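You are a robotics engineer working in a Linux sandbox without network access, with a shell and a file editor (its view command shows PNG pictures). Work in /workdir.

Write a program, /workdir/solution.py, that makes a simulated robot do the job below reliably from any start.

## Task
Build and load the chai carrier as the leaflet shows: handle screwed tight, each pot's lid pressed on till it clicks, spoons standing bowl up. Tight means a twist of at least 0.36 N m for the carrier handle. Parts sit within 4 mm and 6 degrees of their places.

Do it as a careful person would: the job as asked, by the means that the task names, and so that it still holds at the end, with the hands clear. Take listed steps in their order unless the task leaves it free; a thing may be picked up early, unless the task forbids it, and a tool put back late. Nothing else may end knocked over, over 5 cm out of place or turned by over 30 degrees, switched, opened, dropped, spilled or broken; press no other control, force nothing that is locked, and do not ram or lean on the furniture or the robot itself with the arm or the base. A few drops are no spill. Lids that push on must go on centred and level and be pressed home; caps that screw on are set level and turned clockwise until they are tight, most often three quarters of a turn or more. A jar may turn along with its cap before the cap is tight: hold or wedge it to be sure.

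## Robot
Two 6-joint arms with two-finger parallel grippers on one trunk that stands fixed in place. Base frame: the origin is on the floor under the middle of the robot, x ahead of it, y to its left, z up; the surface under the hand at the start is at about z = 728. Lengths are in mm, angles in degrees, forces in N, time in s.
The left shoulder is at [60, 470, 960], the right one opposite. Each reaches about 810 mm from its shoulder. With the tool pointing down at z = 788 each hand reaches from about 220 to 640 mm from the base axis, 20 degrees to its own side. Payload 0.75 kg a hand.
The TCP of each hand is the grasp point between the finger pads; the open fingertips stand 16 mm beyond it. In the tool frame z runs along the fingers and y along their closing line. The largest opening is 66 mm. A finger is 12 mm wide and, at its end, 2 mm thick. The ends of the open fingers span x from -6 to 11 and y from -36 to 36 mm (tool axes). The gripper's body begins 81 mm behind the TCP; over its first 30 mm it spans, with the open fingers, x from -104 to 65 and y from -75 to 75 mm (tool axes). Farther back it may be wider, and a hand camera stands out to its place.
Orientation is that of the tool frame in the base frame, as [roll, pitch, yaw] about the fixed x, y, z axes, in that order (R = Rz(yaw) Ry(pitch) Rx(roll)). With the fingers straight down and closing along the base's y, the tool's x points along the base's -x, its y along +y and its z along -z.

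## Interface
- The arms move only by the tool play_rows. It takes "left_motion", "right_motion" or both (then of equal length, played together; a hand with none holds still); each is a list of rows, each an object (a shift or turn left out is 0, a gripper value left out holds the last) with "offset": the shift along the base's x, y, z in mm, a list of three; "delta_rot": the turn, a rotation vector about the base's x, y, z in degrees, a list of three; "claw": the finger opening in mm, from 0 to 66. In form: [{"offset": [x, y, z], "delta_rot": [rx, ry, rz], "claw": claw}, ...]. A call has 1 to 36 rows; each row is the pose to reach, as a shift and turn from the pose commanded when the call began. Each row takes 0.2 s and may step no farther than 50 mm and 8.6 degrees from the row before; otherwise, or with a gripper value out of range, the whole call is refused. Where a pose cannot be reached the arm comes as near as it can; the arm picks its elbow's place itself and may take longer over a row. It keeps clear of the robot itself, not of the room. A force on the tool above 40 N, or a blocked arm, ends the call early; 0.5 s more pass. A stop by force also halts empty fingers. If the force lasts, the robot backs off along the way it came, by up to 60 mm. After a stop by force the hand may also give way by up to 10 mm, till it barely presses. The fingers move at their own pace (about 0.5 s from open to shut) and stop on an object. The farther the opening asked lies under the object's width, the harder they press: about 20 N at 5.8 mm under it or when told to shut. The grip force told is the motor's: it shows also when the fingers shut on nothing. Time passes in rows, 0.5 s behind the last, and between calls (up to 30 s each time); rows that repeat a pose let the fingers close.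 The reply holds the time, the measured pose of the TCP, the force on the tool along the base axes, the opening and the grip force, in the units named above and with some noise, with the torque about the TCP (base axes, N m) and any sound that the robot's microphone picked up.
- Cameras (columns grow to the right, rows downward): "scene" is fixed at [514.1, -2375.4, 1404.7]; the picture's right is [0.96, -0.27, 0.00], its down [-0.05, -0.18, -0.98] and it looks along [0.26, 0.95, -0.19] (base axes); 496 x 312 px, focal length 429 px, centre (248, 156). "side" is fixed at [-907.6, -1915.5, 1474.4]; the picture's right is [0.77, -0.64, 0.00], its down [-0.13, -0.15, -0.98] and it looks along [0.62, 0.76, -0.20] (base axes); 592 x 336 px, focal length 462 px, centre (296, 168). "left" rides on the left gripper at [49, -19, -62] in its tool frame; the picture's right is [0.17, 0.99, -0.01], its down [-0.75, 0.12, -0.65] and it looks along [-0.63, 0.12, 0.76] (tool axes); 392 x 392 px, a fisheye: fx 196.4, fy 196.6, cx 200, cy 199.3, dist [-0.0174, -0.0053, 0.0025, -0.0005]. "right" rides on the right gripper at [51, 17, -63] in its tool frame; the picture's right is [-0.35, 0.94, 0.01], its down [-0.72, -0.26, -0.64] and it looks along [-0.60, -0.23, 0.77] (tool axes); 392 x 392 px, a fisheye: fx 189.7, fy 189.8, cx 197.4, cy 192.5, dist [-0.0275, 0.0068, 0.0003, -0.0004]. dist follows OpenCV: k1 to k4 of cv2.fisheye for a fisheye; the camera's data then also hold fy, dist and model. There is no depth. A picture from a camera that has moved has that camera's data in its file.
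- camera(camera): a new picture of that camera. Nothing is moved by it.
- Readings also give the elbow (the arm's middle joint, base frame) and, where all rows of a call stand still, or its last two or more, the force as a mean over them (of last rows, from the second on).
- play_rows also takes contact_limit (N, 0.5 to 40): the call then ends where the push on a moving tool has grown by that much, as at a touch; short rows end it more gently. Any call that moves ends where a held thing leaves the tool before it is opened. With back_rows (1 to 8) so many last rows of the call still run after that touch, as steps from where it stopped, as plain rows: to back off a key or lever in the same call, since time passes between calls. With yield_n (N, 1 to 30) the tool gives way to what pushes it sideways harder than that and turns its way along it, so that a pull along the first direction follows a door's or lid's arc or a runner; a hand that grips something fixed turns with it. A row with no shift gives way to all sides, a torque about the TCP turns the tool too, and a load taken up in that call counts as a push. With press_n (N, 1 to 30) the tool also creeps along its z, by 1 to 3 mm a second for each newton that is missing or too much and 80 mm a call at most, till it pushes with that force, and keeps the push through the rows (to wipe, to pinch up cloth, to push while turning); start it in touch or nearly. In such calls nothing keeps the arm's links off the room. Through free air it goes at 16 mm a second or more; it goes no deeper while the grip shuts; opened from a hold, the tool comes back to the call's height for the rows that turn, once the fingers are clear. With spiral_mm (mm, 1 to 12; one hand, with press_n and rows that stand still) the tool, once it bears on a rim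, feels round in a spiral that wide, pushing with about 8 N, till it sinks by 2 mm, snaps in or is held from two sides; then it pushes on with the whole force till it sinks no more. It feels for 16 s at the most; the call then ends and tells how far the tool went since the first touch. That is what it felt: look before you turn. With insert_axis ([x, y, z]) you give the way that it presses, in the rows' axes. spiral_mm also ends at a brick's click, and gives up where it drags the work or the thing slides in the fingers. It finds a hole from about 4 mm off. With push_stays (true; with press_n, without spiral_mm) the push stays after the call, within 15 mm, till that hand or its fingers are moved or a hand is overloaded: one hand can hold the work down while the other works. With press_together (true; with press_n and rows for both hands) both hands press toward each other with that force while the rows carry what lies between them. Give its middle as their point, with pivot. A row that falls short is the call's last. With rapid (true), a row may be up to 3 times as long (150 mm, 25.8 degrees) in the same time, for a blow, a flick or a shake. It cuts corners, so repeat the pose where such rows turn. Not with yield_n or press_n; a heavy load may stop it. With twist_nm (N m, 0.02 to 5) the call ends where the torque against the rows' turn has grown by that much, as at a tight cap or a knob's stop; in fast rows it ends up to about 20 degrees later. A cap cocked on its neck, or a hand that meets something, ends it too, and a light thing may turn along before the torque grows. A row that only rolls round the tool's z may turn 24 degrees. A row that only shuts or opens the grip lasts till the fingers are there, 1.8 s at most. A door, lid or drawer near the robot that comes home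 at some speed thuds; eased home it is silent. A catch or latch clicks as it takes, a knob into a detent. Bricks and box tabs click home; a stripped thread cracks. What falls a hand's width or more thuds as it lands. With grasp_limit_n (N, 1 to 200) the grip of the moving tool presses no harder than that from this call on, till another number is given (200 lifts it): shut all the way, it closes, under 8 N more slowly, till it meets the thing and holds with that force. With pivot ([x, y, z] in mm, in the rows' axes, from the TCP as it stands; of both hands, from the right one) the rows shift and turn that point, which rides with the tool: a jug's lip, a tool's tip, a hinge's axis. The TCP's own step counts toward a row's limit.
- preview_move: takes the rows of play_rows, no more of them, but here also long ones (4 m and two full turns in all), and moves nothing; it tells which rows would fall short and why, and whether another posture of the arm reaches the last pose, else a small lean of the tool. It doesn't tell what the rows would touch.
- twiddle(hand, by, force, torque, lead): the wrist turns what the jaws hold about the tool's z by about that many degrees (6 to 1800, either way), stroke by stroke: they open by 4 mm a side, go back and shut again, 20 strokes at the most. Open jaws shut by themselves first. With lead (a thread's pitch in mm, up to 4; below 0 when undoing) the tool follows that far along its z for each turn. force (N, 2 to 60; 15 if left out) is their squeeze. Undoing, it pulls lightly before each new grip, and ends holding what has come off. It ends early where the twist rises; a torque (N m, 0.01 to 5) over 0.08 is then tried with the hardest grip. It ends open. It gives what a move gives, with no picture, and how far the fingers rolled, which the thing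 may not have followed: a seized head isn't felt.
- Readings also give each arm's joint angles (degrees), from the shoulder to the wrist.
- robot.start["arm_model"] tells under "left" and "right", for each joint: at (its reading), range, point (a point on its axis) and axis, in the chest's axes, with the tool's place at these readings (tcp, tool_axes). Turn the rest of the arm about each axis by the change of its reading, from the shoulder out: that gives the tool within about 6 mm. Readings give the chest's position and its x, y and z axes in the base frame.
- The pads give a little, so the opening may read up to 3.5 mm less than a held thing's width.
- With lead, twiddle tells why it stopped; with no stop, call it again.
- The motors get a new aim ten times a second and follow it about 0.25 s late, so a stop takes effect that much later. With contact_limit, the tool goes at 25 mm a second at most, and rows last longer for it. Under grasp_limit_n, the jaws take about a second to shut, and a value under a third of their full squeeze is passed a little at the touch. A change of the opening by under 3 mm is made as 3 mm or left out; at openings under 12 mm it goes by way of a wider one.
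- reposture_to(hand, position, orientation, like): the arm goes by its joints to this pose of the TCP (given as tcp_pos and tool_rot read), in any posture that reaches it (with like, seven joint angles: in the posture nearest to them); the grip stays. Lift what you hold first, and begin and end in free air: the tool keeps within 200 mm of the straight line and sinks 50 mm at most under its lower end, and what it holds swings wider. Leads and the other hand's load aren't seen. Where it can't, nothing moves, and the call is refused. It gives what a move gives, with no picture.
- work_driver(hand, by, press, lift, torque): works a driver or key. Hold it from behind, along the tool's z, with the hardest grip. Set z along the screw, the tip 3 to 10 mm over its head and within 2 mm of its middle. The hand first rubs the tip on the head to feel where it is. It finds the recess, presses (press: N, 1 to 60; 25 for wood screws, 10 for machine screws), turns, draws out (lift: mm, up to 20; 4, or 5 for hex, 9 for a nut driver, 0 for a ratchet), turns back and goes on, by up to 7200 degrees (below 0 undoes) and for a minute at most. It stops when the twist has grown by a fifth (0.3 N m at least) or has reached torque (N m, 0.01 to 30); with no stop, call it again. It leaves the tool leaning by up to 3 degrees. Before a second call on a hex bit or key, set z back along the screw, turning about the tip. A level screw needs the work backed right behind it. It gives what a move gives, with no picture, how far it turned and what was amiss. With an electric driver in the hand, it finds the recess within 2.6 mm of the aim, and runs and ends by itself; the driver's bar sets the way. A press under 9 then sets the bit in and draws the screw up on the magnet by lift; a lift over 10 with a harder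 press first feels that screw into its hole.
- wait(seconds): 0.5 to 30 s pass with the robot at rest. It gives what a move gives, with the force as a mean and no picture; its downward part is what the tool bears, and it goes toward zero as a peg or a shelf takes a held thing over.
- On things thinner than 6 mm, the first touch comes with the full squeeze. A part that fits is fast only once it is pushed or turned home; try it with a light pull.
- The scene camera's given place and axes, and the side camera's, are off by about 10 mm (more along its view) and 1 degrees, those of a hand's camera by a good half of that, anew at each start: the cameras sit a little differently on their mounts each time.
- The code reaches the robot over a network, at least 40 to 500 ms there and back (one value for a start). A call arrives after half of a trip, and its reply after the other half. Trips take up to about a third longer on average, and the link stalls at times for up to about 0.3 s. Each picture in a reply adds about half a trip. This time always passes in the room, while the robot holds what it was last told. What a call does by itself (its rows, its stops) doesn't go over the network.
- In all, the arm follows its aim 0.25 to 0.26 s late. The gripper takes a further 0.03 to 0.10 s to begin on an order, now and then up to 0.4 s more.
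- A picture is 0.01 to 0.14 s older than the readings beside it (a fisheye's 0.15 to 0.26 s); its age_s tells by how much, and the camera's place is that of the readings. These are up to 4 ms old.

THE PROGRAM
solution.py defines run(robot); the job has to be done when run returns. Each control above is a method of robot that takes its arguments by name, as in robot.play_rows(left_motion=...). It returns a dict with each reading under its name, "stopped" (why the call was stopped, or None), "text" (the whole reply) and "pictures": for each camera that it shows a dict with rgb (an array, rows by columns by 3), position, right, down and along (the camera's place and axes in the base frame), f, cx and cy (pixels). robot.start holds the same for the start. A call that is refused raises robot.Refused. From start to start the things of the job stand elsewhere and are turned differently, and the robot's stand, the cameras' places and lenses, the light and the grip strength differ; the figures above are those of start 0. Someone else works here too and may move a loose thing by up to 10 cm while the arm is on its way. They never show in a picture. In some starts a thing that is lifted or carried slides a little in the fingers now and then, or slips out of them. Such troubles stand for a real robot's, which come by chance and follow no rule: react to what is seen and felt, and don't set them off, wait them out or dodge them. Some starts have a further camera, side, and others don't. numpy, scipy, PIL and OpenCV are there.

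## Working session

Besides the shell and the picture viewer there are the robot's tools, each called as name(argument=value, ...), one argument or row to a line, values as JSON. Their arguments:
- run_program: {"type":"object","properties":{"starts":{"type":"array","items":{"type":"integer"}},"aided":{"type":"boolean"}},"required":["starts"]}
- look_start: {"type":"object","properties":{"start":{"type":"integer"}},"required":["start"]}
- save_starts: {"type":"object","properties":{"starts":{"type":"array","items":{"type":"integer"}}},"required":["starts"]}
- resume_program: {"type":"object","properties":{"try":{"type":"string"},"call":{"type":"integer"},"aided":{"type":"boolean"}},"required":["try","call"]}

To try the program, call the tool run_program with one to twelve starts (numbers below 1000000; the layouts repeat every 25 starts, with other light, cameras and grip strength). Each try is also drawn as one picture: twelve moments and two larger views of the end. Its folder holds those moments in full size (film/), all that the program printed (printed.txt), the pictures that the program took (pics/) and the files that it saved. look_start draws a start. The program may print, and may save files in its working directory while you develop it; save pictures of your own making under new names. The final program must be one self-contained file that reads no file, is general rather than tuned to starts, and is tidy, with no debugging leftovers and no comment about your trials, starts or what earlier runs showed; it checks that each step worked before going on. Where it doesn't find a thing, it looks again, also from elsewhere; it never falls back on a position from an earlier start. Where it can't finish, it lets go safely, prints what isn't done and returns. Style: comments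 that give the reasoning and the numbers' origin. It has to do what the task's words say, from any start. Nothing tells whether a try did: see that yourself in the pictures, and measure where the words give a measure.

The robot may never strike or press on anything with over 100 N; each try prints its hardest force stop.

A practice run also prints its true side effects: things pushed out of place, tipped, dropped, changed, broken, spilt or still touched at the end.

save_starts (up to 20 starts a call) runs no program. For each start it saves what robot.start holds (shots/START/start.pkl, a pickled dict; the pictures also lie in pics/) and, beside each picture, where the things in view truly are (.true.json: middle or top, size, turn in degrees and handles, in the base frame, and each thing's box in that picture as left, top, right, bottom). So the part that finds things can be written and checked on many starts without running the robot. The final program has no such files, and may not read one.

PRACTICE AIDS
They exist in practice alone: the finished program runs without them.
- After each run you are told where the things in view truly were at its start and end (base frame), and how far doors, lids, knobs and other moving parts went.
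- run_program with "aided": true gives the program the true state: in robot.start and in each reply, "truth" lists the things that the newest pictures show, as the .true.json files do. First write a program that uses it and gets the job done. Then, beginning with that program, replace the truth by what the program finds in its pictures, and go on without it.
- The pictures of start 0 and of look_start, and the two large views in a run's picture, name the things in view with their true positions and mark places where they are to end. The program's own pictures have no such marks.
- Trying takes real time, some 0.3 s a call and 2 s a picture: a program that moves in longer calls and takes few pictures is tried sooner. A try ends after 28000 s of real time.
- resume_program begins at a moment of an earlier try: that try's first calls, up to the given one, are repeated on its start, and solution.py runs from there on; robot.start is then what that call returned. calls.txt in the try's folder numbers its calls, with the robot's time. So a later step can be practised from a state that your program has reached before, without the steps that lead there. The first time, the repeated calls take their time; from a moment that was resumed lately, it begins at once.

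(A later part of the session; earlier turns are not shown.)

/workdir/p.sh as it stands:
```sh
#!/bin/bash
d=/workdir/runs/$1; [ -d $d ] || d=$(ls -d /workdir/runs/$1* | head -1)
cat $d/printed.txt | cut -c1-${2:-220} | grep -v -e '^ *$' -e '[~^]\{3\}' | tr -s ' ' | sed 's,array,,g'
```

run_program(
  starts=[0,7,8,12,13,14,21,24],
  aided=true,
)

```text
start 0: the program ran to its end; ended at 345 s after 156 calls; force stops 0; side effects: chai plate is still touched; picture: runs/040_start0/film.png
truly, at the start (base frame, mm): carrier base middle [554.0, 19.0, 756.0], turned -101.0 degrees; spacer sleeve middle [410.0, -347.0, 745.0], turned -123.0 degrees; ring plate middle [339.0, 1.0, 746.0], turned 92.0 degrees; cutting glass middle [497.0, -400.0, 771.0], turned -138.0 degrees; cutting glass middle [292.0, 387.0, 771.0], turned -138.0 degrees; cutting glass middle [403.0, 269.0, 771.0], turned 19.0 degrees; cutting glass middle [507.0, 334.0, 771.0], turned -68.0 degrees; cutting glass middle [764.0, 327.0, 771.0], turned -46.0 degrees; cutting glass middle [758.0, -216.0, 771.0], turned 13.0 degrees; white sugar pot middle [330.0, 253.0, 763.0], turned 76.0 degrees; green fennel pot middle [559.0, 260.0, 763.0], turned -41.0 degrees; stirring spoon middle [315.0, -263.0, 794.0], turned 116.0 degrees; stirring spoon middle [301.0, -306.0, 794.0], turned 159.0 degrees; carrier handle middle [530.0, -258.0, 740.0], turned 180.0 degrees; white pot lid middle [653.0, -245.0, 742.0], turned -159.0 degrees; green pot lid middle [425.0, -264.0, 742.0], turned -17.0 degrees
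truly, at the end (base frame, mm): carrier base middle [555.0, 23.0, 756.0], turned -101.0 degrees; spacer sleeve middle [556.0, 23.0, 750.0], turned 46.0 degrees; ring plate middle [558.0, 19.0, 787.0], turned -102.0 degrees; cutting glass middle [497.0, -400.0, 771.0], turned -138.0 degrees; cutting glass middle [292.0, 387.0, 771.0], turned -138.0 degrees; cutting glass middle [403.0, 269.0, 771.0], turned 19.0 degrees; cutting glass middle [507.0, 334.0, 771.0], turned -68.0 degrees; cutting glass middle [764.0, 327.0, 771.0], turned -46.0 degrees; cutting glass middle [758.0, -216.0, 771.0], turned 13.0 degrees; white sugar pot middle [330.0, 253.0, 763.0], turned 76.0 degrees; green fennel pot middle [559.0, 260.0, 763.0], turned -41.0 degrees; stirring spoon middle [315.0, -263.0, 794.0], turned 116.0 degrees; stirring spoon middle [301.0, -306.0, 794.0], turned 159.0 degrees; carrier handle middle [530.0, -258.0, 740.0], turned 180.0 degrees; white pot lid middle [653.0, -245.0, 742.0], turned -159.0 degrees; green pot lid middle [425.0, -264.0, 742.0], turned -17.0 degrees

start 7: the program ran to its end; ended at 296 s after 150 calls; force stops 0; side effects: chai plate is still touched; picture: runs/040_start7/film.png
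truly, at the start (base frame, mm): carrier base middle [487.0, -118.0, 748.0], turned 81.0 degrees; spacer sleeve middle [605.0, -402.0, 737.0], turned 57.0 degrees; ring plate middle [312.0, -82.0, 737.0], turned -98.0 degrees; cutting glass middle [351.0, 141.0, 762.0], turned 4.0 degrees; cutting glass middle [378.0, -374.0, 762.0], turned 82.0 degrees; cutting glass middle [499.0, -447.0, 762.0], turned 84.0 degrees; cutting glass middle [413.0, 241.0, 762.0], turned -100.0 degrees; cutting glass middle [543.0, 149.0, 762.0], turned 52.0 degrees; cutting glass middle [681.0, 184.0, 762.0], turned 146.0 degrees; white sugar pot middle [473.0, 122.0, 755.0], turned -45.0 degrees; green fennel pot middle [343.0, 247.0, 755.0], turned -45.0 degrees; stirring spoon middle [239.0, -358.0, 786.0], turned -112.0 degrees; stirring spoon middle [222.0, -399.0, 786.0], turned -112.0 degrees; carrier handle middle [272.0, -380.0, 735.0], turned -12.0 degrees; white pot lid middle [211.0, -500.0, 733.0], turned 10.0 degrees; green pot lid middle [467.0, -326.0, 733.0], turned -156.0 degrees
truly, at the end (base frame, mm): carrier base middle [487.0, -118.0, 748.0], turned 81.0 degrees; spacer sleeve middle [487.0, -117.0, 742.0], turned 8.0 degrees; ring plate middle [486.0, -117.0, 760.0], turned 81.0 degrees; cutting glass middle [351.0, 141.0, 762.0], turned 4.0 degrees; cutting glass middle [378.0, -374.0, 762.0], turned 82.0 degrees; cutting glass middle [499.0, -447.0, 762.0], turned 84.0 degrees; cutting glass middle [413.0, 241.0, 762.0], turned -100.0 degrees; cutting glass middle [543.0, 149.0, 762.0], turned 52.0 degrees; cutting glass middle [681.0, 184.0, 762.0], turned 146.0 degrees; white sugar pot middle [473.0, 122.0, 755.0], turned -45.0 degrees; green fennel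 pot middle [343.0, 247.0, 755.0], turned -45.0 degrees; carrier handle middle [272.0, -380.0, 735.0], turned -13.0 degrees; white pot lid middle [211.0, -500.0, 733.0], turned 10.0 degrees; green pot lid middle [467.0, -326.0, 733.0], turned -156.0 degrees; plate rest middle [315.0, -79.0, 728.0], turned -99.0 degrees; leaflet middle [749.0, -145.0, 852.0], turned -100.0 degrees

start 8: the program ran to its end; ended at 293 s after 159 calls; force stops 0; side effects: chai plate is still touched; picture: runs/040_start8/film.png
truly, at the start (base frame, mm): carrier base middle [542.0, -37.0, 759.0], turned -89.0 degrees; spacer sleeve middle [473.0, -444.0, 748.0], turned 101.0 degrees; ring plate middle [361.0, -62.0, 749.0], turned 95.0 degrees; cutting glass middle [313.0, 165.0, 774.0], turned -13.0 degrees; cutting glass middle [267.0, 259.0, 774.0], turned -5.0 degrees; cutting glass middle [554.0, -288.0, 774.0], turned 44.0 degrees; cutting glass middle [463.0, 277.0, 774.0], turned 158.0 degrees; cutting glass middle [501.0, 184.0, 774.0], turned -85.0 degrees; cutting glass middle [643.0, 249.0, 774.0], turned 49.0 degrees; white sugar pot middle [692.0, -409.0, 766.0], turned 62.0 degrees; green fennel pot middle [379.0, 191.0, 766.0], turned 130.0 degrees; stirring spoon middle [375.0, -401.0, 797.0], turned -73.0 degrees; stirring spoon middle [388.0, -443.0, 797.0], turned -73.0 degrees; carrier handle middle [453.0, -337.0, 744.0], turned -39.0 degrees; white pot lid middle [593.0, -368.0, 745.0], turned 10.0 degrees; green pot lid middle [710.0, -317.0, 745.0], turned -84.0 degrees
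truly, at the end (base frame, mm): carrier base middle [542.0, -33.0, 759.0], turned -89.0 degrees; ring plate middle [543.0, -32.0, 772.0], turned -89.0 degrees; cutting glass middle [313.0, 165.0, 774.0], turned -13.0 degrees; cutting glass middle [267.0, 259.0, 774.0], turned -5.0 degrees; cutting glass middle [554.0, -288.0, 774.0], turned 44.0 degrees; cutting glass middle [463.0, 277.0, 774.0], turned 158.0 degrees; cutting glass middle [501.0, 184.0, 774.0], turned -85.0 degrees; cutting glass middle [643.0, 249.0, 774.0], turned 49.0 degrees; white sugar pot middle [692.0, -409.0, 766.0], turned 62.0 degrees; green fennel pot middle [379.0, 191.0, 766.0], turned 130.0 degrees; stirring spoon middle [375.0, -401.0, 797.0], turned -73.0 degrees; carrier handle middle [453.0, -337.0, 744.0], turned -39.0 degrees; white pot lid middle [593.0, -368.0, 745.0], turned 10.0 degrees; green pot lid middle [710.0, -317.0, 745.0], turned -84.0 degrees; plate rest middle [359.0, -67.0, 739.0], turned -81.0 degrees; leaflet middle [801.0, -23.0, 864.0], turned -85.0 degrees

start 12: the program ran to its end; ended at 357 s after 170 calls; force stops 0; side effects: chai plate is still touched; picture: runs/040_start12/film.png
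truly, at the start (base frame, mm): carrier base middle [555.0, 8.0, 749.0], turned -80.0 degrees; spacer sleeve middle [431.0, -396.0, 738.0], turned -127.0 degrees; ring plate middle [360.0, -7.0, 738.0], turned 99.0 degrees; cutting glass middle [330.0, 217.0, 763.0], turned 150.0 degrees; cutting glass middle [357.0, 328.0, 763.0], turned 14.0 degrees; cutting glass middle [434.0, 242.0, 763.0], turned -159.0 degrees; cutting glass middle [250.0, 322.0, 763.0], turned -171.0 degrees; cutting glass middle [472.0, 321.0, 763.0], turned 152.0 degrees; cutting glass middle [557.0, 275.0, 763.0], turned -164.0 degrees; white sugar pot middle [362.0, -448.0, 756.0], turned 66.0 degrees; green fennel pot middle [443.0, -285.0, 756.0], turned -156.0 degrees; stirring spoon middle [359.0, -290.0, 787.0], turned -71.0 degrees; stirring spoon middle [373.0, -332.0, 787.0], turned -87.0 degrees; carrier handle middle [545.0, -282.0, 732.0], turned 121.0 degrees; white pot lid middle [624.0, -202.0, 734.0], turned 176.0 degrees; green pot lid middle [584.0, -362.0, 734.0], turned -99.0 degrees
truly, at the end (base frame, mm): carrier base middle [556.0, 8.0, 749.0], turned -80.0 degrees; spacer sleeve middle [557.0, 8.0, 743.0], turned -56.0 degrees; ring plate middle [557.0, 7.0, 761.0], turned 100.0 degrees; cutting glass middle [330.0, 217.0, 763.0], turned 150.0 degrees; cutting glass middle [357.0, 328.0, 763.0], turned 14.0 degrees; cutting glass middle [434.0, 242.0, 763.0], turned -159.0 degrees; cutting glass middle [250.0, 322.0, 763.0], turned -171.0 degrees; cutting glass middle [472.0, 321.0, 763.0], turned 152.0 degrees; cutting glass middle [557.0, 275.0, 763.0], turned -164.0 degrees; white sugar pot middle [362.0, -448.0, 756.0], turned 66.0 degrees; green fennel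 pot middle [443.0, -285.0, 756.0], turned -156.0 degrees; stirring spoon middle [359.0, -290.0, 787.0], turned -71.0 degrees; stirring spoon middle [373.0, -332.0, 787.0], turned -87.0 degrees; carrier handle middle [545.0, -282.0, 732.0], turned 121.0 degrees; white pot lid middle [624.0, -202.0, 734.0], turned 176.0 degrees; green pot lid middle [584.0, -362.0, 734.0], turned -99.0 degrees

start 13: the program ran to its end; ended at 294 s after 162 calls; force stops 0; side effects: chai plate is still touched; picture: runs/040_start13/film.png
truly, at the start (base frame, mm): carrier base middle [610.0, 28.0, 760.0], turned -88.0 degrees; spacer sleeve middle [528.0, -338.0, 749.0], turned -170.0 degrees; ring plate middle [410.0, 35.0, 749.0], turned 93.0 degrees; cutting glass middle [460.0, -244.0, 775.0], turned -84.0 degrees; cutting glass middle [375.0, 360.0, 775.0], turned -111.0 degrees; cutting glass middle [583.0, 251.0, 775.0], turned -74.0 degrees; cutting glass middle [479.0, 357.0, 775.0], turned -91.0 degrees; cutting glass middle [754.0, 384.0, 775.0], turned 18.0 degrees; cutting glass middle [386.0, 262.0, 775.0], turned -13.0 degrees; white sugar pot middle [534.0, -208.0, 767.0], turned -169.0 degrees; green fennel pot middle [489.0, 267.0, 767.0], turned 142.0 degrees; stirring spoon middle [387.0, -258.0, 798.0], turned -109.0 degrees; stirring spoon middle [384.0, -300.0, 798.0], turned 18.0 degrees; carrier handle middle [325.0, -259.0, 746.0], turned 159.0 degrees; white pot lid middle [610.0, -331.0, 745.0], turned -111.0 degrees; green pot lid middle [694.0, -189.0, 745.0], turned -38.0 degrees
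truly, at the end (base frame, mm): carrier base middle [610.0, 27.0, 760.0], turned -88.0 degrees; spacer sleeve middle [610.0, 28.0, 754.0], turned -54.0 degrees; ring plate middle [610.0, 28.0, 777.0], turned 92.0 degrees; cutting glass middle [460.0, -244.0, 775.0], turned -84.0 degrees; cutting glass middle [375.0, 360.0, 775.0], turned -111.0 degrees; cutting glass middle [583.0, 251.0, 775.0], turned -74.0 degrees; cutting glass middle [479.0, 357.0, 775.0], turned -91.0 degrees; cutting glass middle [754.0, 384.0, 775.0], turned 18.0 degrees; cutting glass middle [386.0, 262.0, 775.0], turned -13.0 degrees; white sugar pot middle [534.0, -208.0, 767.0], turned -169.0 degrees; green fennel pot middle [489.0, 267.0, 767.0], turned 142.0 degrees; stirring spoon middle [387.0, -258.0, 798.0], turned -109.0 degrees; stirring spoon middle [384.0, -300.0, 798.0], turned 18.0 degrees; carrier handle middle [325.0, -259.0, 746.0], turned 159.0 degrees; white pot lid middle [610.0, -331.0, 745.0], turned -111.0 degrees; green pot lid middle [694.0, -189.0, 745.0], turned -38.0 degrees

start 14: the program ran to its end; ended at 356 s after 211 calls; force stops 0; side effects: chai plate is still touched; picture: runs/040_start14/film.png
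truly, at the start (base frame, mm): carrier base middle [567.0, 1.0, 749.0], turned -63.0 degrees; spacer sleeve middle [645.0, -403.0, 738.0], turned 68.0 degrees; ring plate middle [375.0, -47.0, 739.0], turned -70.0 degrees; cutting glass middle [521.0, -382.0, 764.0], turned -159.0 degrees; cutting glass middle [294.0, 250.0, 764.0], turned -129.0 degrees; cutting glass middle [623.0, 258.0, 764.0], turned 19.0 degrees; cutting glass middle [546.0, -271.0, 764.0], turned -155.0 degrees; cutting glass middle [500.0, 265.0, 764.0], turned 49.0 degrees; cutting glass middle [301.0, 169.0, 764.0], turned -8.0 degrees; white sugar pot middle [372.0, 244.0, 756.0], turned -65.0 degrees; green fennel pot middle [556.0, 341.0, 756.0], turned 108.0 degrees; stirring spoon middle [399.0, -323.0, 787.0], turned -92.0 degrees; stirring spoon middle [407.0, -367.0, 787.0], turned 164.0 degrees; carrier handle middle [396.0, -466.0, 733.0], turned -114.0 degrees; white pot lid middle [716.0, -340.0, 735.0], turned 99.0 degrees; green pot lid middle [670.0, -231.0, 735.0], turned -135.0 degrees
truly, at the end (base frame, mm): carrier base middle [562.0, -4.0, 749.0], turned -63.0 degrees; spacer sleeve middle [562.0, -4.0, 743.0], turned 125.0 degrees; ring plate middle [562.0, -5.0, 762.0], turned -63.0 degrees; cutting glass middle [521.0, -382.0, 764.0], turned -159.0 degrees; cutting glass middle [294.0, 250.0, 764.0], turned -129.0 degrees; cutting glass middle [623.0, 258.0, 764.0], turned 19.0 degrees; cutting glass middle [546.0, -271.0, 764.0], turned -155.0 degrees; cutting glass middle [500.0, 265.0, 764.0], turned 49.0 degrees; cutting glass middle [301.0, 169.0, 764.0], turned -8.0 degrees; white sugar pot middle [372.0, 244.0, 756.0], turned -65.0 degrees; green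 fennel pot middle [556.0, 341.0, 756.0], turned 108.0 degrees; stirring spoon middle [399.0, -323.0, 787.0], turned -92.0 degrees; stirring spoon middle [407.0, -367.0, 787.0], turned 164.0 degrees; carrier handle middle [396.0, -466.0, 733.0], turned -114.0 degrees; white pot lid middle [716.0, -340.0, 735.0], turned 99.0 degrees; green pot lid middle [670.0, -231.0, 735.0], turned -135.0 degrees

start 21: the program ran to its end; ended at 253 s after 150 calls; force stops 0; side effects: chai plate is still touched; picture: runs/040_start21/film.png
truly, at the start (base frame, mm): carrier base middle [588.0, -49.0, 744.0], turned -100.0 degrees; spacer sleeve middle [285.0, -442.0, 733.0], turned 95.0 degrees; ring plate middle [395.0, -22.0, 734.0], turned 64.0 degrees; cutting glass middle [421.0, 232.0, 759.0], turned 120.0 degrees; cutting glass middle [348.0, 328.0, 759.0], turned -55.0 degrees; cutting glass middle [615.0, 165.0, 759.0], turned 84.0 degrees; cutting glass middle [490.0, 312.0, 759.0], turned -165.0 degrees; cutting glass middle [773.0, 147.0, 759.0], turned -82.0 degrees; cutting glass middle [723.0, 265.0, 759.0], turned -8.0 degrees; white sugar pot middle [509.0, -276.0, 751.0], turned -17.0 degrees; green fennel pot middle [432.0, -308.0, 751.0], turned 58.0 degrees; stirring spoon middle [308.0, -285.0, 782.0], turned -97.0 degrees; stirring spoon middle [301.0, -327.0, 782.0], turned 22.0 degrees; carrier handle middle [431.0, -380.0, 728.0], turned 87.0 degrees; white pot lid middle [608.0, -308.0, 730.0], turned -35.0 degrees; green pot lid middle [647.0, -422.0, 730.0], turned 5.0 degrees
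truly, at the end (base frame, mm): carrier base middle [589.0, -45.0, 744.0], turned -100.0 degrees; ring plate middle [589.0, -45.0, 757.0], turned 80.0 degrees; cutting glass middle [421.0, 232.0, 759.0], turned 120.0 degrees; cutting glass middle [348.0, 328.0, 759.0], turned -55.0 degrees; cutting glass middle [615.0, 165.0, 759.0], turned 84.0 degrees; cutting glass middle [490.0, 312.0, 759.0], turned -165.0 degrees; cutting glass middle [773.0, 147.0, 759.0], turned -82.0 degrees; cutting glass middle [723.0, 265.0, 759.0], turned -8.0 degrees; white sugar pot middle [509.0, -276.0, 751.0], turned -17.0 degrees; green fennel pot middle [432.0, -308.0, 751.0], turned 58.0 degrees; stirring spoon middle [308.0, -285.0, 782.0], turned -97.0 degrees; stirring spoon middle [301.0, -327.0, 782.0], turned 22.0 degrees; carrier handle middle [431.0, -380.0, 728.0], turned 87.0 degrees; white pot lid middle [608.0, -308.0, 730.0], turned -35.0 degrees; green pot lid middle [647.0, -422.0, 730.0], turned 5.0 degrees; plate rest middle [393.0, -25.0, 724.0], turned -95.0 degrees

start 24: the program ran to its end; ended at 276 s after 151 calls; force stops 0; side effects: chai plate is still touched; picture: runs/040_start24/film.png
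truly, at the start (base frame, mm): carrier base middle [574.0, -21.0, 751.0], turned -92.0 degrees; spacer sleeve middle [368.0, -437.0, 740.0], turned -60.0 degrees; ring plate middle [375.0, -39.0, 740.0], turned 92.0 degrees; cutting glass middle [437.0, 275.0, 765.0], turned 31.0 degrees; cutting glass middle [320.0, 275.0, 765.0], turned -136.0 degrees; cutting glass middle [500.0, 235.0, 765.0], turned -31.0 degrees; cutting glass middle [735.0, -321.0, 765.0], turned -69.0 degrees; cutting glass middle [583.0, 204.0, 765.0], turned 15.0 degrees; cutting glass middle [583.0, 301.0, 765.0], turned -116.0 degrees; white sugar pot middle [550.0, -282.0, 758.0], turned 134.0 degrees; green fennel pot middle [362.0, 179.0, 758.0], turned 73.0 degrees; stirring spoon middle [355.0, -311.0, 789.0], turned -53.0 degrees; stirring spoon middle [365.0, -356.0, 789.0], turned -152.0 degrees; carrier handle middle [427.0, -274.0, 738.0], turned 80.0 degrees; white pot lid middle [539.0, -360.0, 736.0], turned 7.0 degrees; green pot lid middle [646.0, -364.0, 736.0], turned -20.0 degrees
truly, at the end (base frame, mm): carrier base middle [575.0, -21.0, 751.0], turned -91.0 degrees; spacer sleeve middle [575.0, -20.0, 745.0], turned -94.0 degrees; ring plate middle [576.0, -20.0, 763.0], turned 89.0 degrees; cutting glass middle [437.0, 275.0, 765.0], turned 31.0 degrees; cutting glass middle [320.0, 275.0, 765.0], turned -136.0 degrees; cutting glass middle [500.0, 235.0, 765.0], turned -31.0 degrees; cutting glass middle [583.0, 204.0, 765.0], turned 15.0 degrees; cutting glass middle [583.0, 301.0, 765.0], turned -116.0 degrees; white sugar pot middle [550.0, -282.0, 758.0], turned 134.0 degrees; green fennel pot middle [362.0, 179.0, 758.0], turned 73.0 degrees; stirring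 spoon middle [355.0, -311.0, 789.0], turned -53.0 degrees; stirring spoon middle [365.0, -356.0, 789.0], turned -152.0 degrees; carrier handle middle [427.0, -274.0, 738.0], turned 80.0 degrees; white pot lid middle [539.0, -360.0, 736.0], turned 7.0 degrees; green pot lid middle [646.0, -364.0, 736.0], turned -20.0 degrees; plate rest middle [375.0, -36.0, 731.0], turned -89.0 degrees
```

```bash
cd /workdir && cat exp/plate.py && for s in 0 7 8 12 13 14 21 24; do echo "== $s"; ./p.sh 040_start$s | grep -E "PRE|PEEP" | cut -c1-200; done
```

```text
def fit_plate(room):
    base, plate = room.one("base"), room.one("plate")
    seats = shift(PLATE_SEAT * Z) @ HALF_TURN
    plan = Plan(room, plate, base.pose @ seats)
    arm, views = plan.arm, []
    room.park(arm.partner); arm.grip(plan.opening)
    for rise in (85, 35):
        room.travel(arm, room.raised(arm, arm.solve(plan.target @ plan.grip)[0], rise)[-1])
        views.append(arm.look())
    old = base.pose
    for vs in (views[:1], views[1:], views):
        base.pose = old
        locate_carrier(room, vs, STUD_TOP * Z); note('PRE', origin(base.pose), bearing(axis_of(base.pose, 0)), tsay('base'))
    record('pre', [v.index for v in views], base.pose)
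    pick(room, plan)
    seat = inv(base.pose) @ best_place(room, arm, base.pose @ seats)
    for _ in range(2):
        room.travel(arm, arm.solve(base.pose @ shift(32 * Z) @ seat @ inv(arm.in_hand))[0])
        v = check_hold(room, arm); record('peep', v.index, plate.pose, base.pose)
    goal = base.pose @ seat @ inv(arm.in_hand)
    for h in (26, 22):
        arm.settle(shift(h * Z) @ goal, within=0.6)
        v = check_hold(room, arm); record('peep', v.index, plate.pose, base.pose)
        note('PEEP', untwist(inv(base.pose @ seat) @ plate.pose), rel('ring plate'))
    for h in (17, 13, 8, 4, 0):
        arm.move(shift(h * Z) @ goal, step=2.5)
        v = check_hold(room, arm); record('peep', v.index, plate.pose, base.pose)
        note('PEEP', h, (origin(arm.pose) - origin(goal))[2], untwist(inv(base.pose @ seat) @ plate.pose), rel('ring plate'))
        if lean(plate.pose) > 9: break
    raise SystemExit
STEPS[1] = ('plate', fit_plate)
== 0
[118/44] PRE [553.5 28.1 723.6] -101.1 [([555.0, 23.0, 756.0], -101.0, 0)]
[118/44] PRE [553.6 28.2 725.2] -101.05 [([555.0, 23.0, 756.0], -101.0, 0)]
[118/44] PRE [553.7 27.9 724.9] -101.01 [([555.0, 23.0, 756.0], -101.0, 0)]
[142/49] PEEP [ 0.4 -0.9 26. -0.1 -0.2 -0. ] [(([-0.2, 1. ]), 62.0, 1)]
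[148/50] PEEP [ 0.2 -0.2 21.9 -0.1 0. -0.1] [(([0.8, 1.2]), 58.0, 0)]
[150/51] PEEP 17 18.8 [-1.7 -0.1 19.2 -0.2 0.3 -0.3] [(([2. , 0.4]), 56.0, 1)]
[152/52] PEEP 13 18.52 [-2. -0.8 19.2 -0.4 0.6 0.1] [(([2.8, 1.6]), 54.0, 1)]
[154/53] PEEP 8 16.66 [-3. -2.2 19.4 -4.2 0.7 -0.3] [(([3.5, 2.7]), 50.0, 5)]
[156/54] PEEP 4 13.29 [ -2.9 -2.5 20.2 -11.2 0.2 -0.5] [(([3.4, 3.7]), 43.0, 12)]
== 7
[118/44] PRE [ 483.6 -114.1 716.7] -98.81 [([487.0, -117.0, 748.0], 81.0, 0)]
[118/44] PRE [ 483.6 -113.9 718.5] -98.78 [([487.0, -117.0, 748.0], 81.0, 0)]
[118/44] PRE [ 483.3 -114. 718.1] -98.77 [([487.0, -117.0, 748.0], 81.0, 0)]
[134/49] PEEP [ 0.8 0.3 24.8 -0.2 0.2 0.3] [(([-0., 0.]), 61.0, 0)]
[140/50] PEEP [-0.1 0.1 20.7 0.1 0.1 -0. ] [(([1. , 0.2]), 58.0, 0)]
[142/51] PEEP 17 15.62 [ 0.9 1. 16.1 -0.4 0.2 0.1] [(([-0.8, -1.1]), 52.0, 1)]
[144/52] PEEP 13 11.72 [-0.4 1.1 11.5 0.1 0.5 0.1] [(([ 1.1, -0.8]), 48.0, 0)]
[146/53] PEEP 8 6.64 [-0.7 1.1 5.3 -0.1 0.2 0.1] [(([ 1.1, -0.8]), 42.0, 0)]
[148/54] PEEP 4 3.35 [-0.9 0.9 3.4 -0.1 0.2 0.1] [(([ 1.1, -0.8]), 40.0, 0)]
[150/55] PEEP 0 1.36 [-0.1 0.9 1.5 0. -0.1 0. ] [(([-0.8, -1.1]), 38.0, 0)]
== 8
[118/44] PRE [544.5 -40.8 726.9] -89.3 [([543.0, -33.0, 759.0], -89.0, 0)]
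[118/44] PRE [544.4 -40.7 728.4] -89.4 [([543.0, -33.0, 759.0], -89.0, 0)]
[118/44] PRE [544.6 -40.8 727.8] -89.39 [([543.0, -33.0, 759.0], -89.0, 0)]
[143/49] PEEP [-1.8 1.4 18.4 0.8 0.6 0.3] [(([ 1., -1.]), 54.0, 1)]
[149/50] PEEP [-0.6 1.7 17.8 0.8 0.4 -0.1] [(([-0., -1.]), 54.0, 1)]
[151/51] PEEP 17 10.24 [-1.6 1.9 10.3 0.4 0.2 -0.1] [(([ 1., -1.]), 47.0, 0)]
[153/52] PEEP 13 11.11 [-0.1 1.7 10.8 0.8 0.3 0.1] [(([-0., -1.]), 47.0, 1)]
[155/53] PEEP 8 4.3 [-1.1 2. 4. 0.5 0.2 -0.2] [(([ 1., -1.]), 41.0, 0)]
[157/54] PEEP 4 2.05 [ 0.3 1.7 1.8 0.6 -0. 0.1] [(([-1., 0.]), 40.0, 0)]
[159/55] PEEP 0 0.89 [ 0.5 0.2 1.1 0. -0.2 -0.2] [(([-1., 1.]), 38.0, 0)]
== 12
[136/48] PRE [552.6 9.6 718.7] -79.68 [([556.0, 8.0, 749.0], -80.0, 0)]
[136/48] PRE [552.4 9.7 717.6] -79.72 [([556.0, 8.0, 749.0], -80.0, 0)]
[136/48] PRE [552.5 9.7 717.9] -79.68 [([556.0, 8.0, 749.0], -80.0, 0)]
[156/53] PEEP [-0.2 -0.1 21.6 0.1 6.7 -0.1] [(([0., 0.]), 37.0, 7)]
[160/54] PEEP [-0.6 0.5 16.3 -0.1 6.6 0.1] [(([0., 0.]), 32.0, 7)]
[162/55] PEEP 17 15.51 [ 0.3 1.5 11.9 0.3 5.2 -0.2] [(([1.2, 0.8]), 32.0, 5)]
[164/56] PEEP 13 8.21 [-1.3 -0.3 6.5 -0.2 2.1 0. ] [(([-1.2, -0.8]), 36.0, 2)]
[166/57] PEEP 8 6.26 [ 0. -0.5 5.3 -0.3 1.4 0. ] [(([ 1. , -0.2]), 37.0, 1)]
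[168/58] PEEP 4 5.02 [ 0.3 0.5 4.4 0.5 0.7 -0.3] [(([1.2, 0.8]), 37.0, 1)]
[170/59] PEEP 0 2.99 [ 0.6 0.5 3.2 0.1 -0.1 -0. ] [(([1.2, 0.8]), 38.0, 0)]
== 13
[132/48] PRE [612.4 33.4 729.1] -88.01 [([610.0, 27.0, 760.0], -88.0, 0)]
[132/48] PRE [612.5 33.4 729.6] -87.97 [([610.0, 27.0, 760.0], -88.0, 0)]
[132/48] PRE [612.4 33.3 729.6] -87.95 [([610.0, 27.0, 760.0], -88.0, 0)]
[152/53] PEEP [ 0.2 0.2 23.8 -0.2 -0.1 0.1] [(([0., 1.]), 60.0, 0)]
[158/54] PEEP [-0.6 -1.6 14.3 -0.8 0.7 -0.1] [(([-1., -1.]), 49.0, 1)]
[160/55] PEEP 17 16.2 [-0.4 -2.7 11.6 -8.4 -0.1 0.1] [(([-1., 0.]), 31.0, 11)]
[162/56] PEEP 13 12.83 [-0.1 -5. 7.8 -9.6 0. 0.3] [(([-1., 0.]), 28.0, 12)]
== 14
[178/57] PRE [560.7 -4.4 719. ] -63.16 [([561.0, -4.0, 749.0], -63.0, 0)]
[178/57] PRE [561. -4.8 720. ] -63.02 [([561.0, -4.0, 749.0], -63.0, 0)]
[178/57] PRE [561.1 -4.5 719.8] -63.08 [([561.0, -4.0, 749.0], -63.0, 0)]
[195/62] PEEP [ 0.2 0.1 26.4 -0.3 -0.1 -0.1] [(([ 0.9, -0.5]), 64.0, 0)]
[201/63] PEEP [ 1.6 1. 24.7 0. -0.3 -0.3] [(([2.7, 0.9]), 61.0, 0)]
[203/64] PEEP 17 12.01 [-0.4 -1.1 12.5 0.1 -0. 0.1] [(([ 0.4, -1.3]), 49.0, 1)]
[205/65] PEEP 13 10.89 [ 0.7 0.5 11.6 0.6 -0.1 0.1] [(([1.3, 0.4]), 48.0, 1)]
[207/66] PEEP 8 9.38 [ 0.6 1.1 10.1 0.7 -0.1 -0.1] [(([1.3, 0.4]), 46.0, 1)]
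[209/67] PEEP 4 2.9 [ 0.6 -0. 4.8 2.4 -0. -0.1] [(([ 0.9, -0.5]), 39.0, 3)]
[211/68] PEEP 0 0.29 [ 0.4 0.5 2.1 2.6 -0.1 0. ] [(([ 0.9, -0.5]), 36.0, 3)]
== 21
[114/44] PRE [594.6 -45.4 714.2] -99.8 [([589.0, -45.0, 744.0], -100.0, 0)]
[114/44] PRE [593.7 -45.7 715. ] -100.01 [([589.0, -45.0, 744.0], -100.0, 0)]
[114/44] PRE [593.9 -45.7 715. ] -100.02 [([589.0, -45.0, 744.0], -100.0, 0)]
[135/49] PEEP [ 1.4 0.3 22.7 0.1 -0.4 0.1] [(([1. , 0.2]), 59.0, 0)]
[140/50] PEEP [ 0.1 -0.3 20.8 0.2 -3.3 -0.1] [(([0., 0.]), 49.0, 3)]
[142/51] PEEP 17 17.94 [-0.1 0.7 15.6 0.3 -3.3 -0.2] [(([-0.2, 1. ]), 44.0, 3)]
[144/52] PEEP 13 12.43 [-0.4 0.6 9.9 0.3 -3.3 -0.1] [(([0., 0.]), 38.0, 3)]
[146/53] PEEP 8 6.92 [ 0.2 -0. 5.2 0.3 -2.4 -0.1] [(([0., 0.]), 36.0, 2)]
[148/54] PEEP 4 5.23 [-0.6 1.2 3.8 0.2 -1.7 0.1] [(([-1.2, 0.8]), 37.0, 2)]
[150/55] PEEP 0 1.62 [-0.3 0.5 1.8 0.2 -0.1 0.1] [(([-0.2, 1. ]), 39.0, 0)]
== 24
[114/44] PRE [568. -20.3 719.3] -92.05 [([574.0, -21.0, 751.0], -92.0, 0)]
[114/44] PRE [568. -20.4 718.9] -91.77 [([574.0, -21.0, 751.0], -92.0, 0)]
[114/44] PRE [567.9 -20.3 719. ] -91.88 [([574.0, -21.0, 751.0], -92.0, 0)]
[135/49] PEEP [ 1.5 -0.4 22.5 -0.1 -0.4 -0. ] [(([1., 0.]), 56.0, 0)]
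[141/50] PEEP [ 1.3 -0.9 18.2 -0.3 -3.6 -0.2] [(([ 1., -1.]), 43.0, 4)]
[143/51] PEEP 17 17.33 [ 0. 0.6 14.5 0.2 -3.5 -0.2] [(([-0., 1.]), 40.0, 4)]
[145/52] PEEP 13 12.4 [ 0.8 -0.5 9.3 -0.1 -3.9 -0. ] [(([ 1., -1.]), 34.0, 4)]
[147/53] PEEP 8 7.58 [ 0.3 0.2 6.3 0.1 -2. -0.3] [(([-0., 0.]), 36.0, 2)]
[149/54] PEEP 4 6.28 [-0. 0.6 5. 0.1 -1.5 -0.1] [(([-0., 1.]), 37.0, 1)]
[151/55] PEEP 0 2.76 [-0.8 1.5 3. 0.5 0.2 0.1] [(([-1., 1.]), 38.0, 0)]
```

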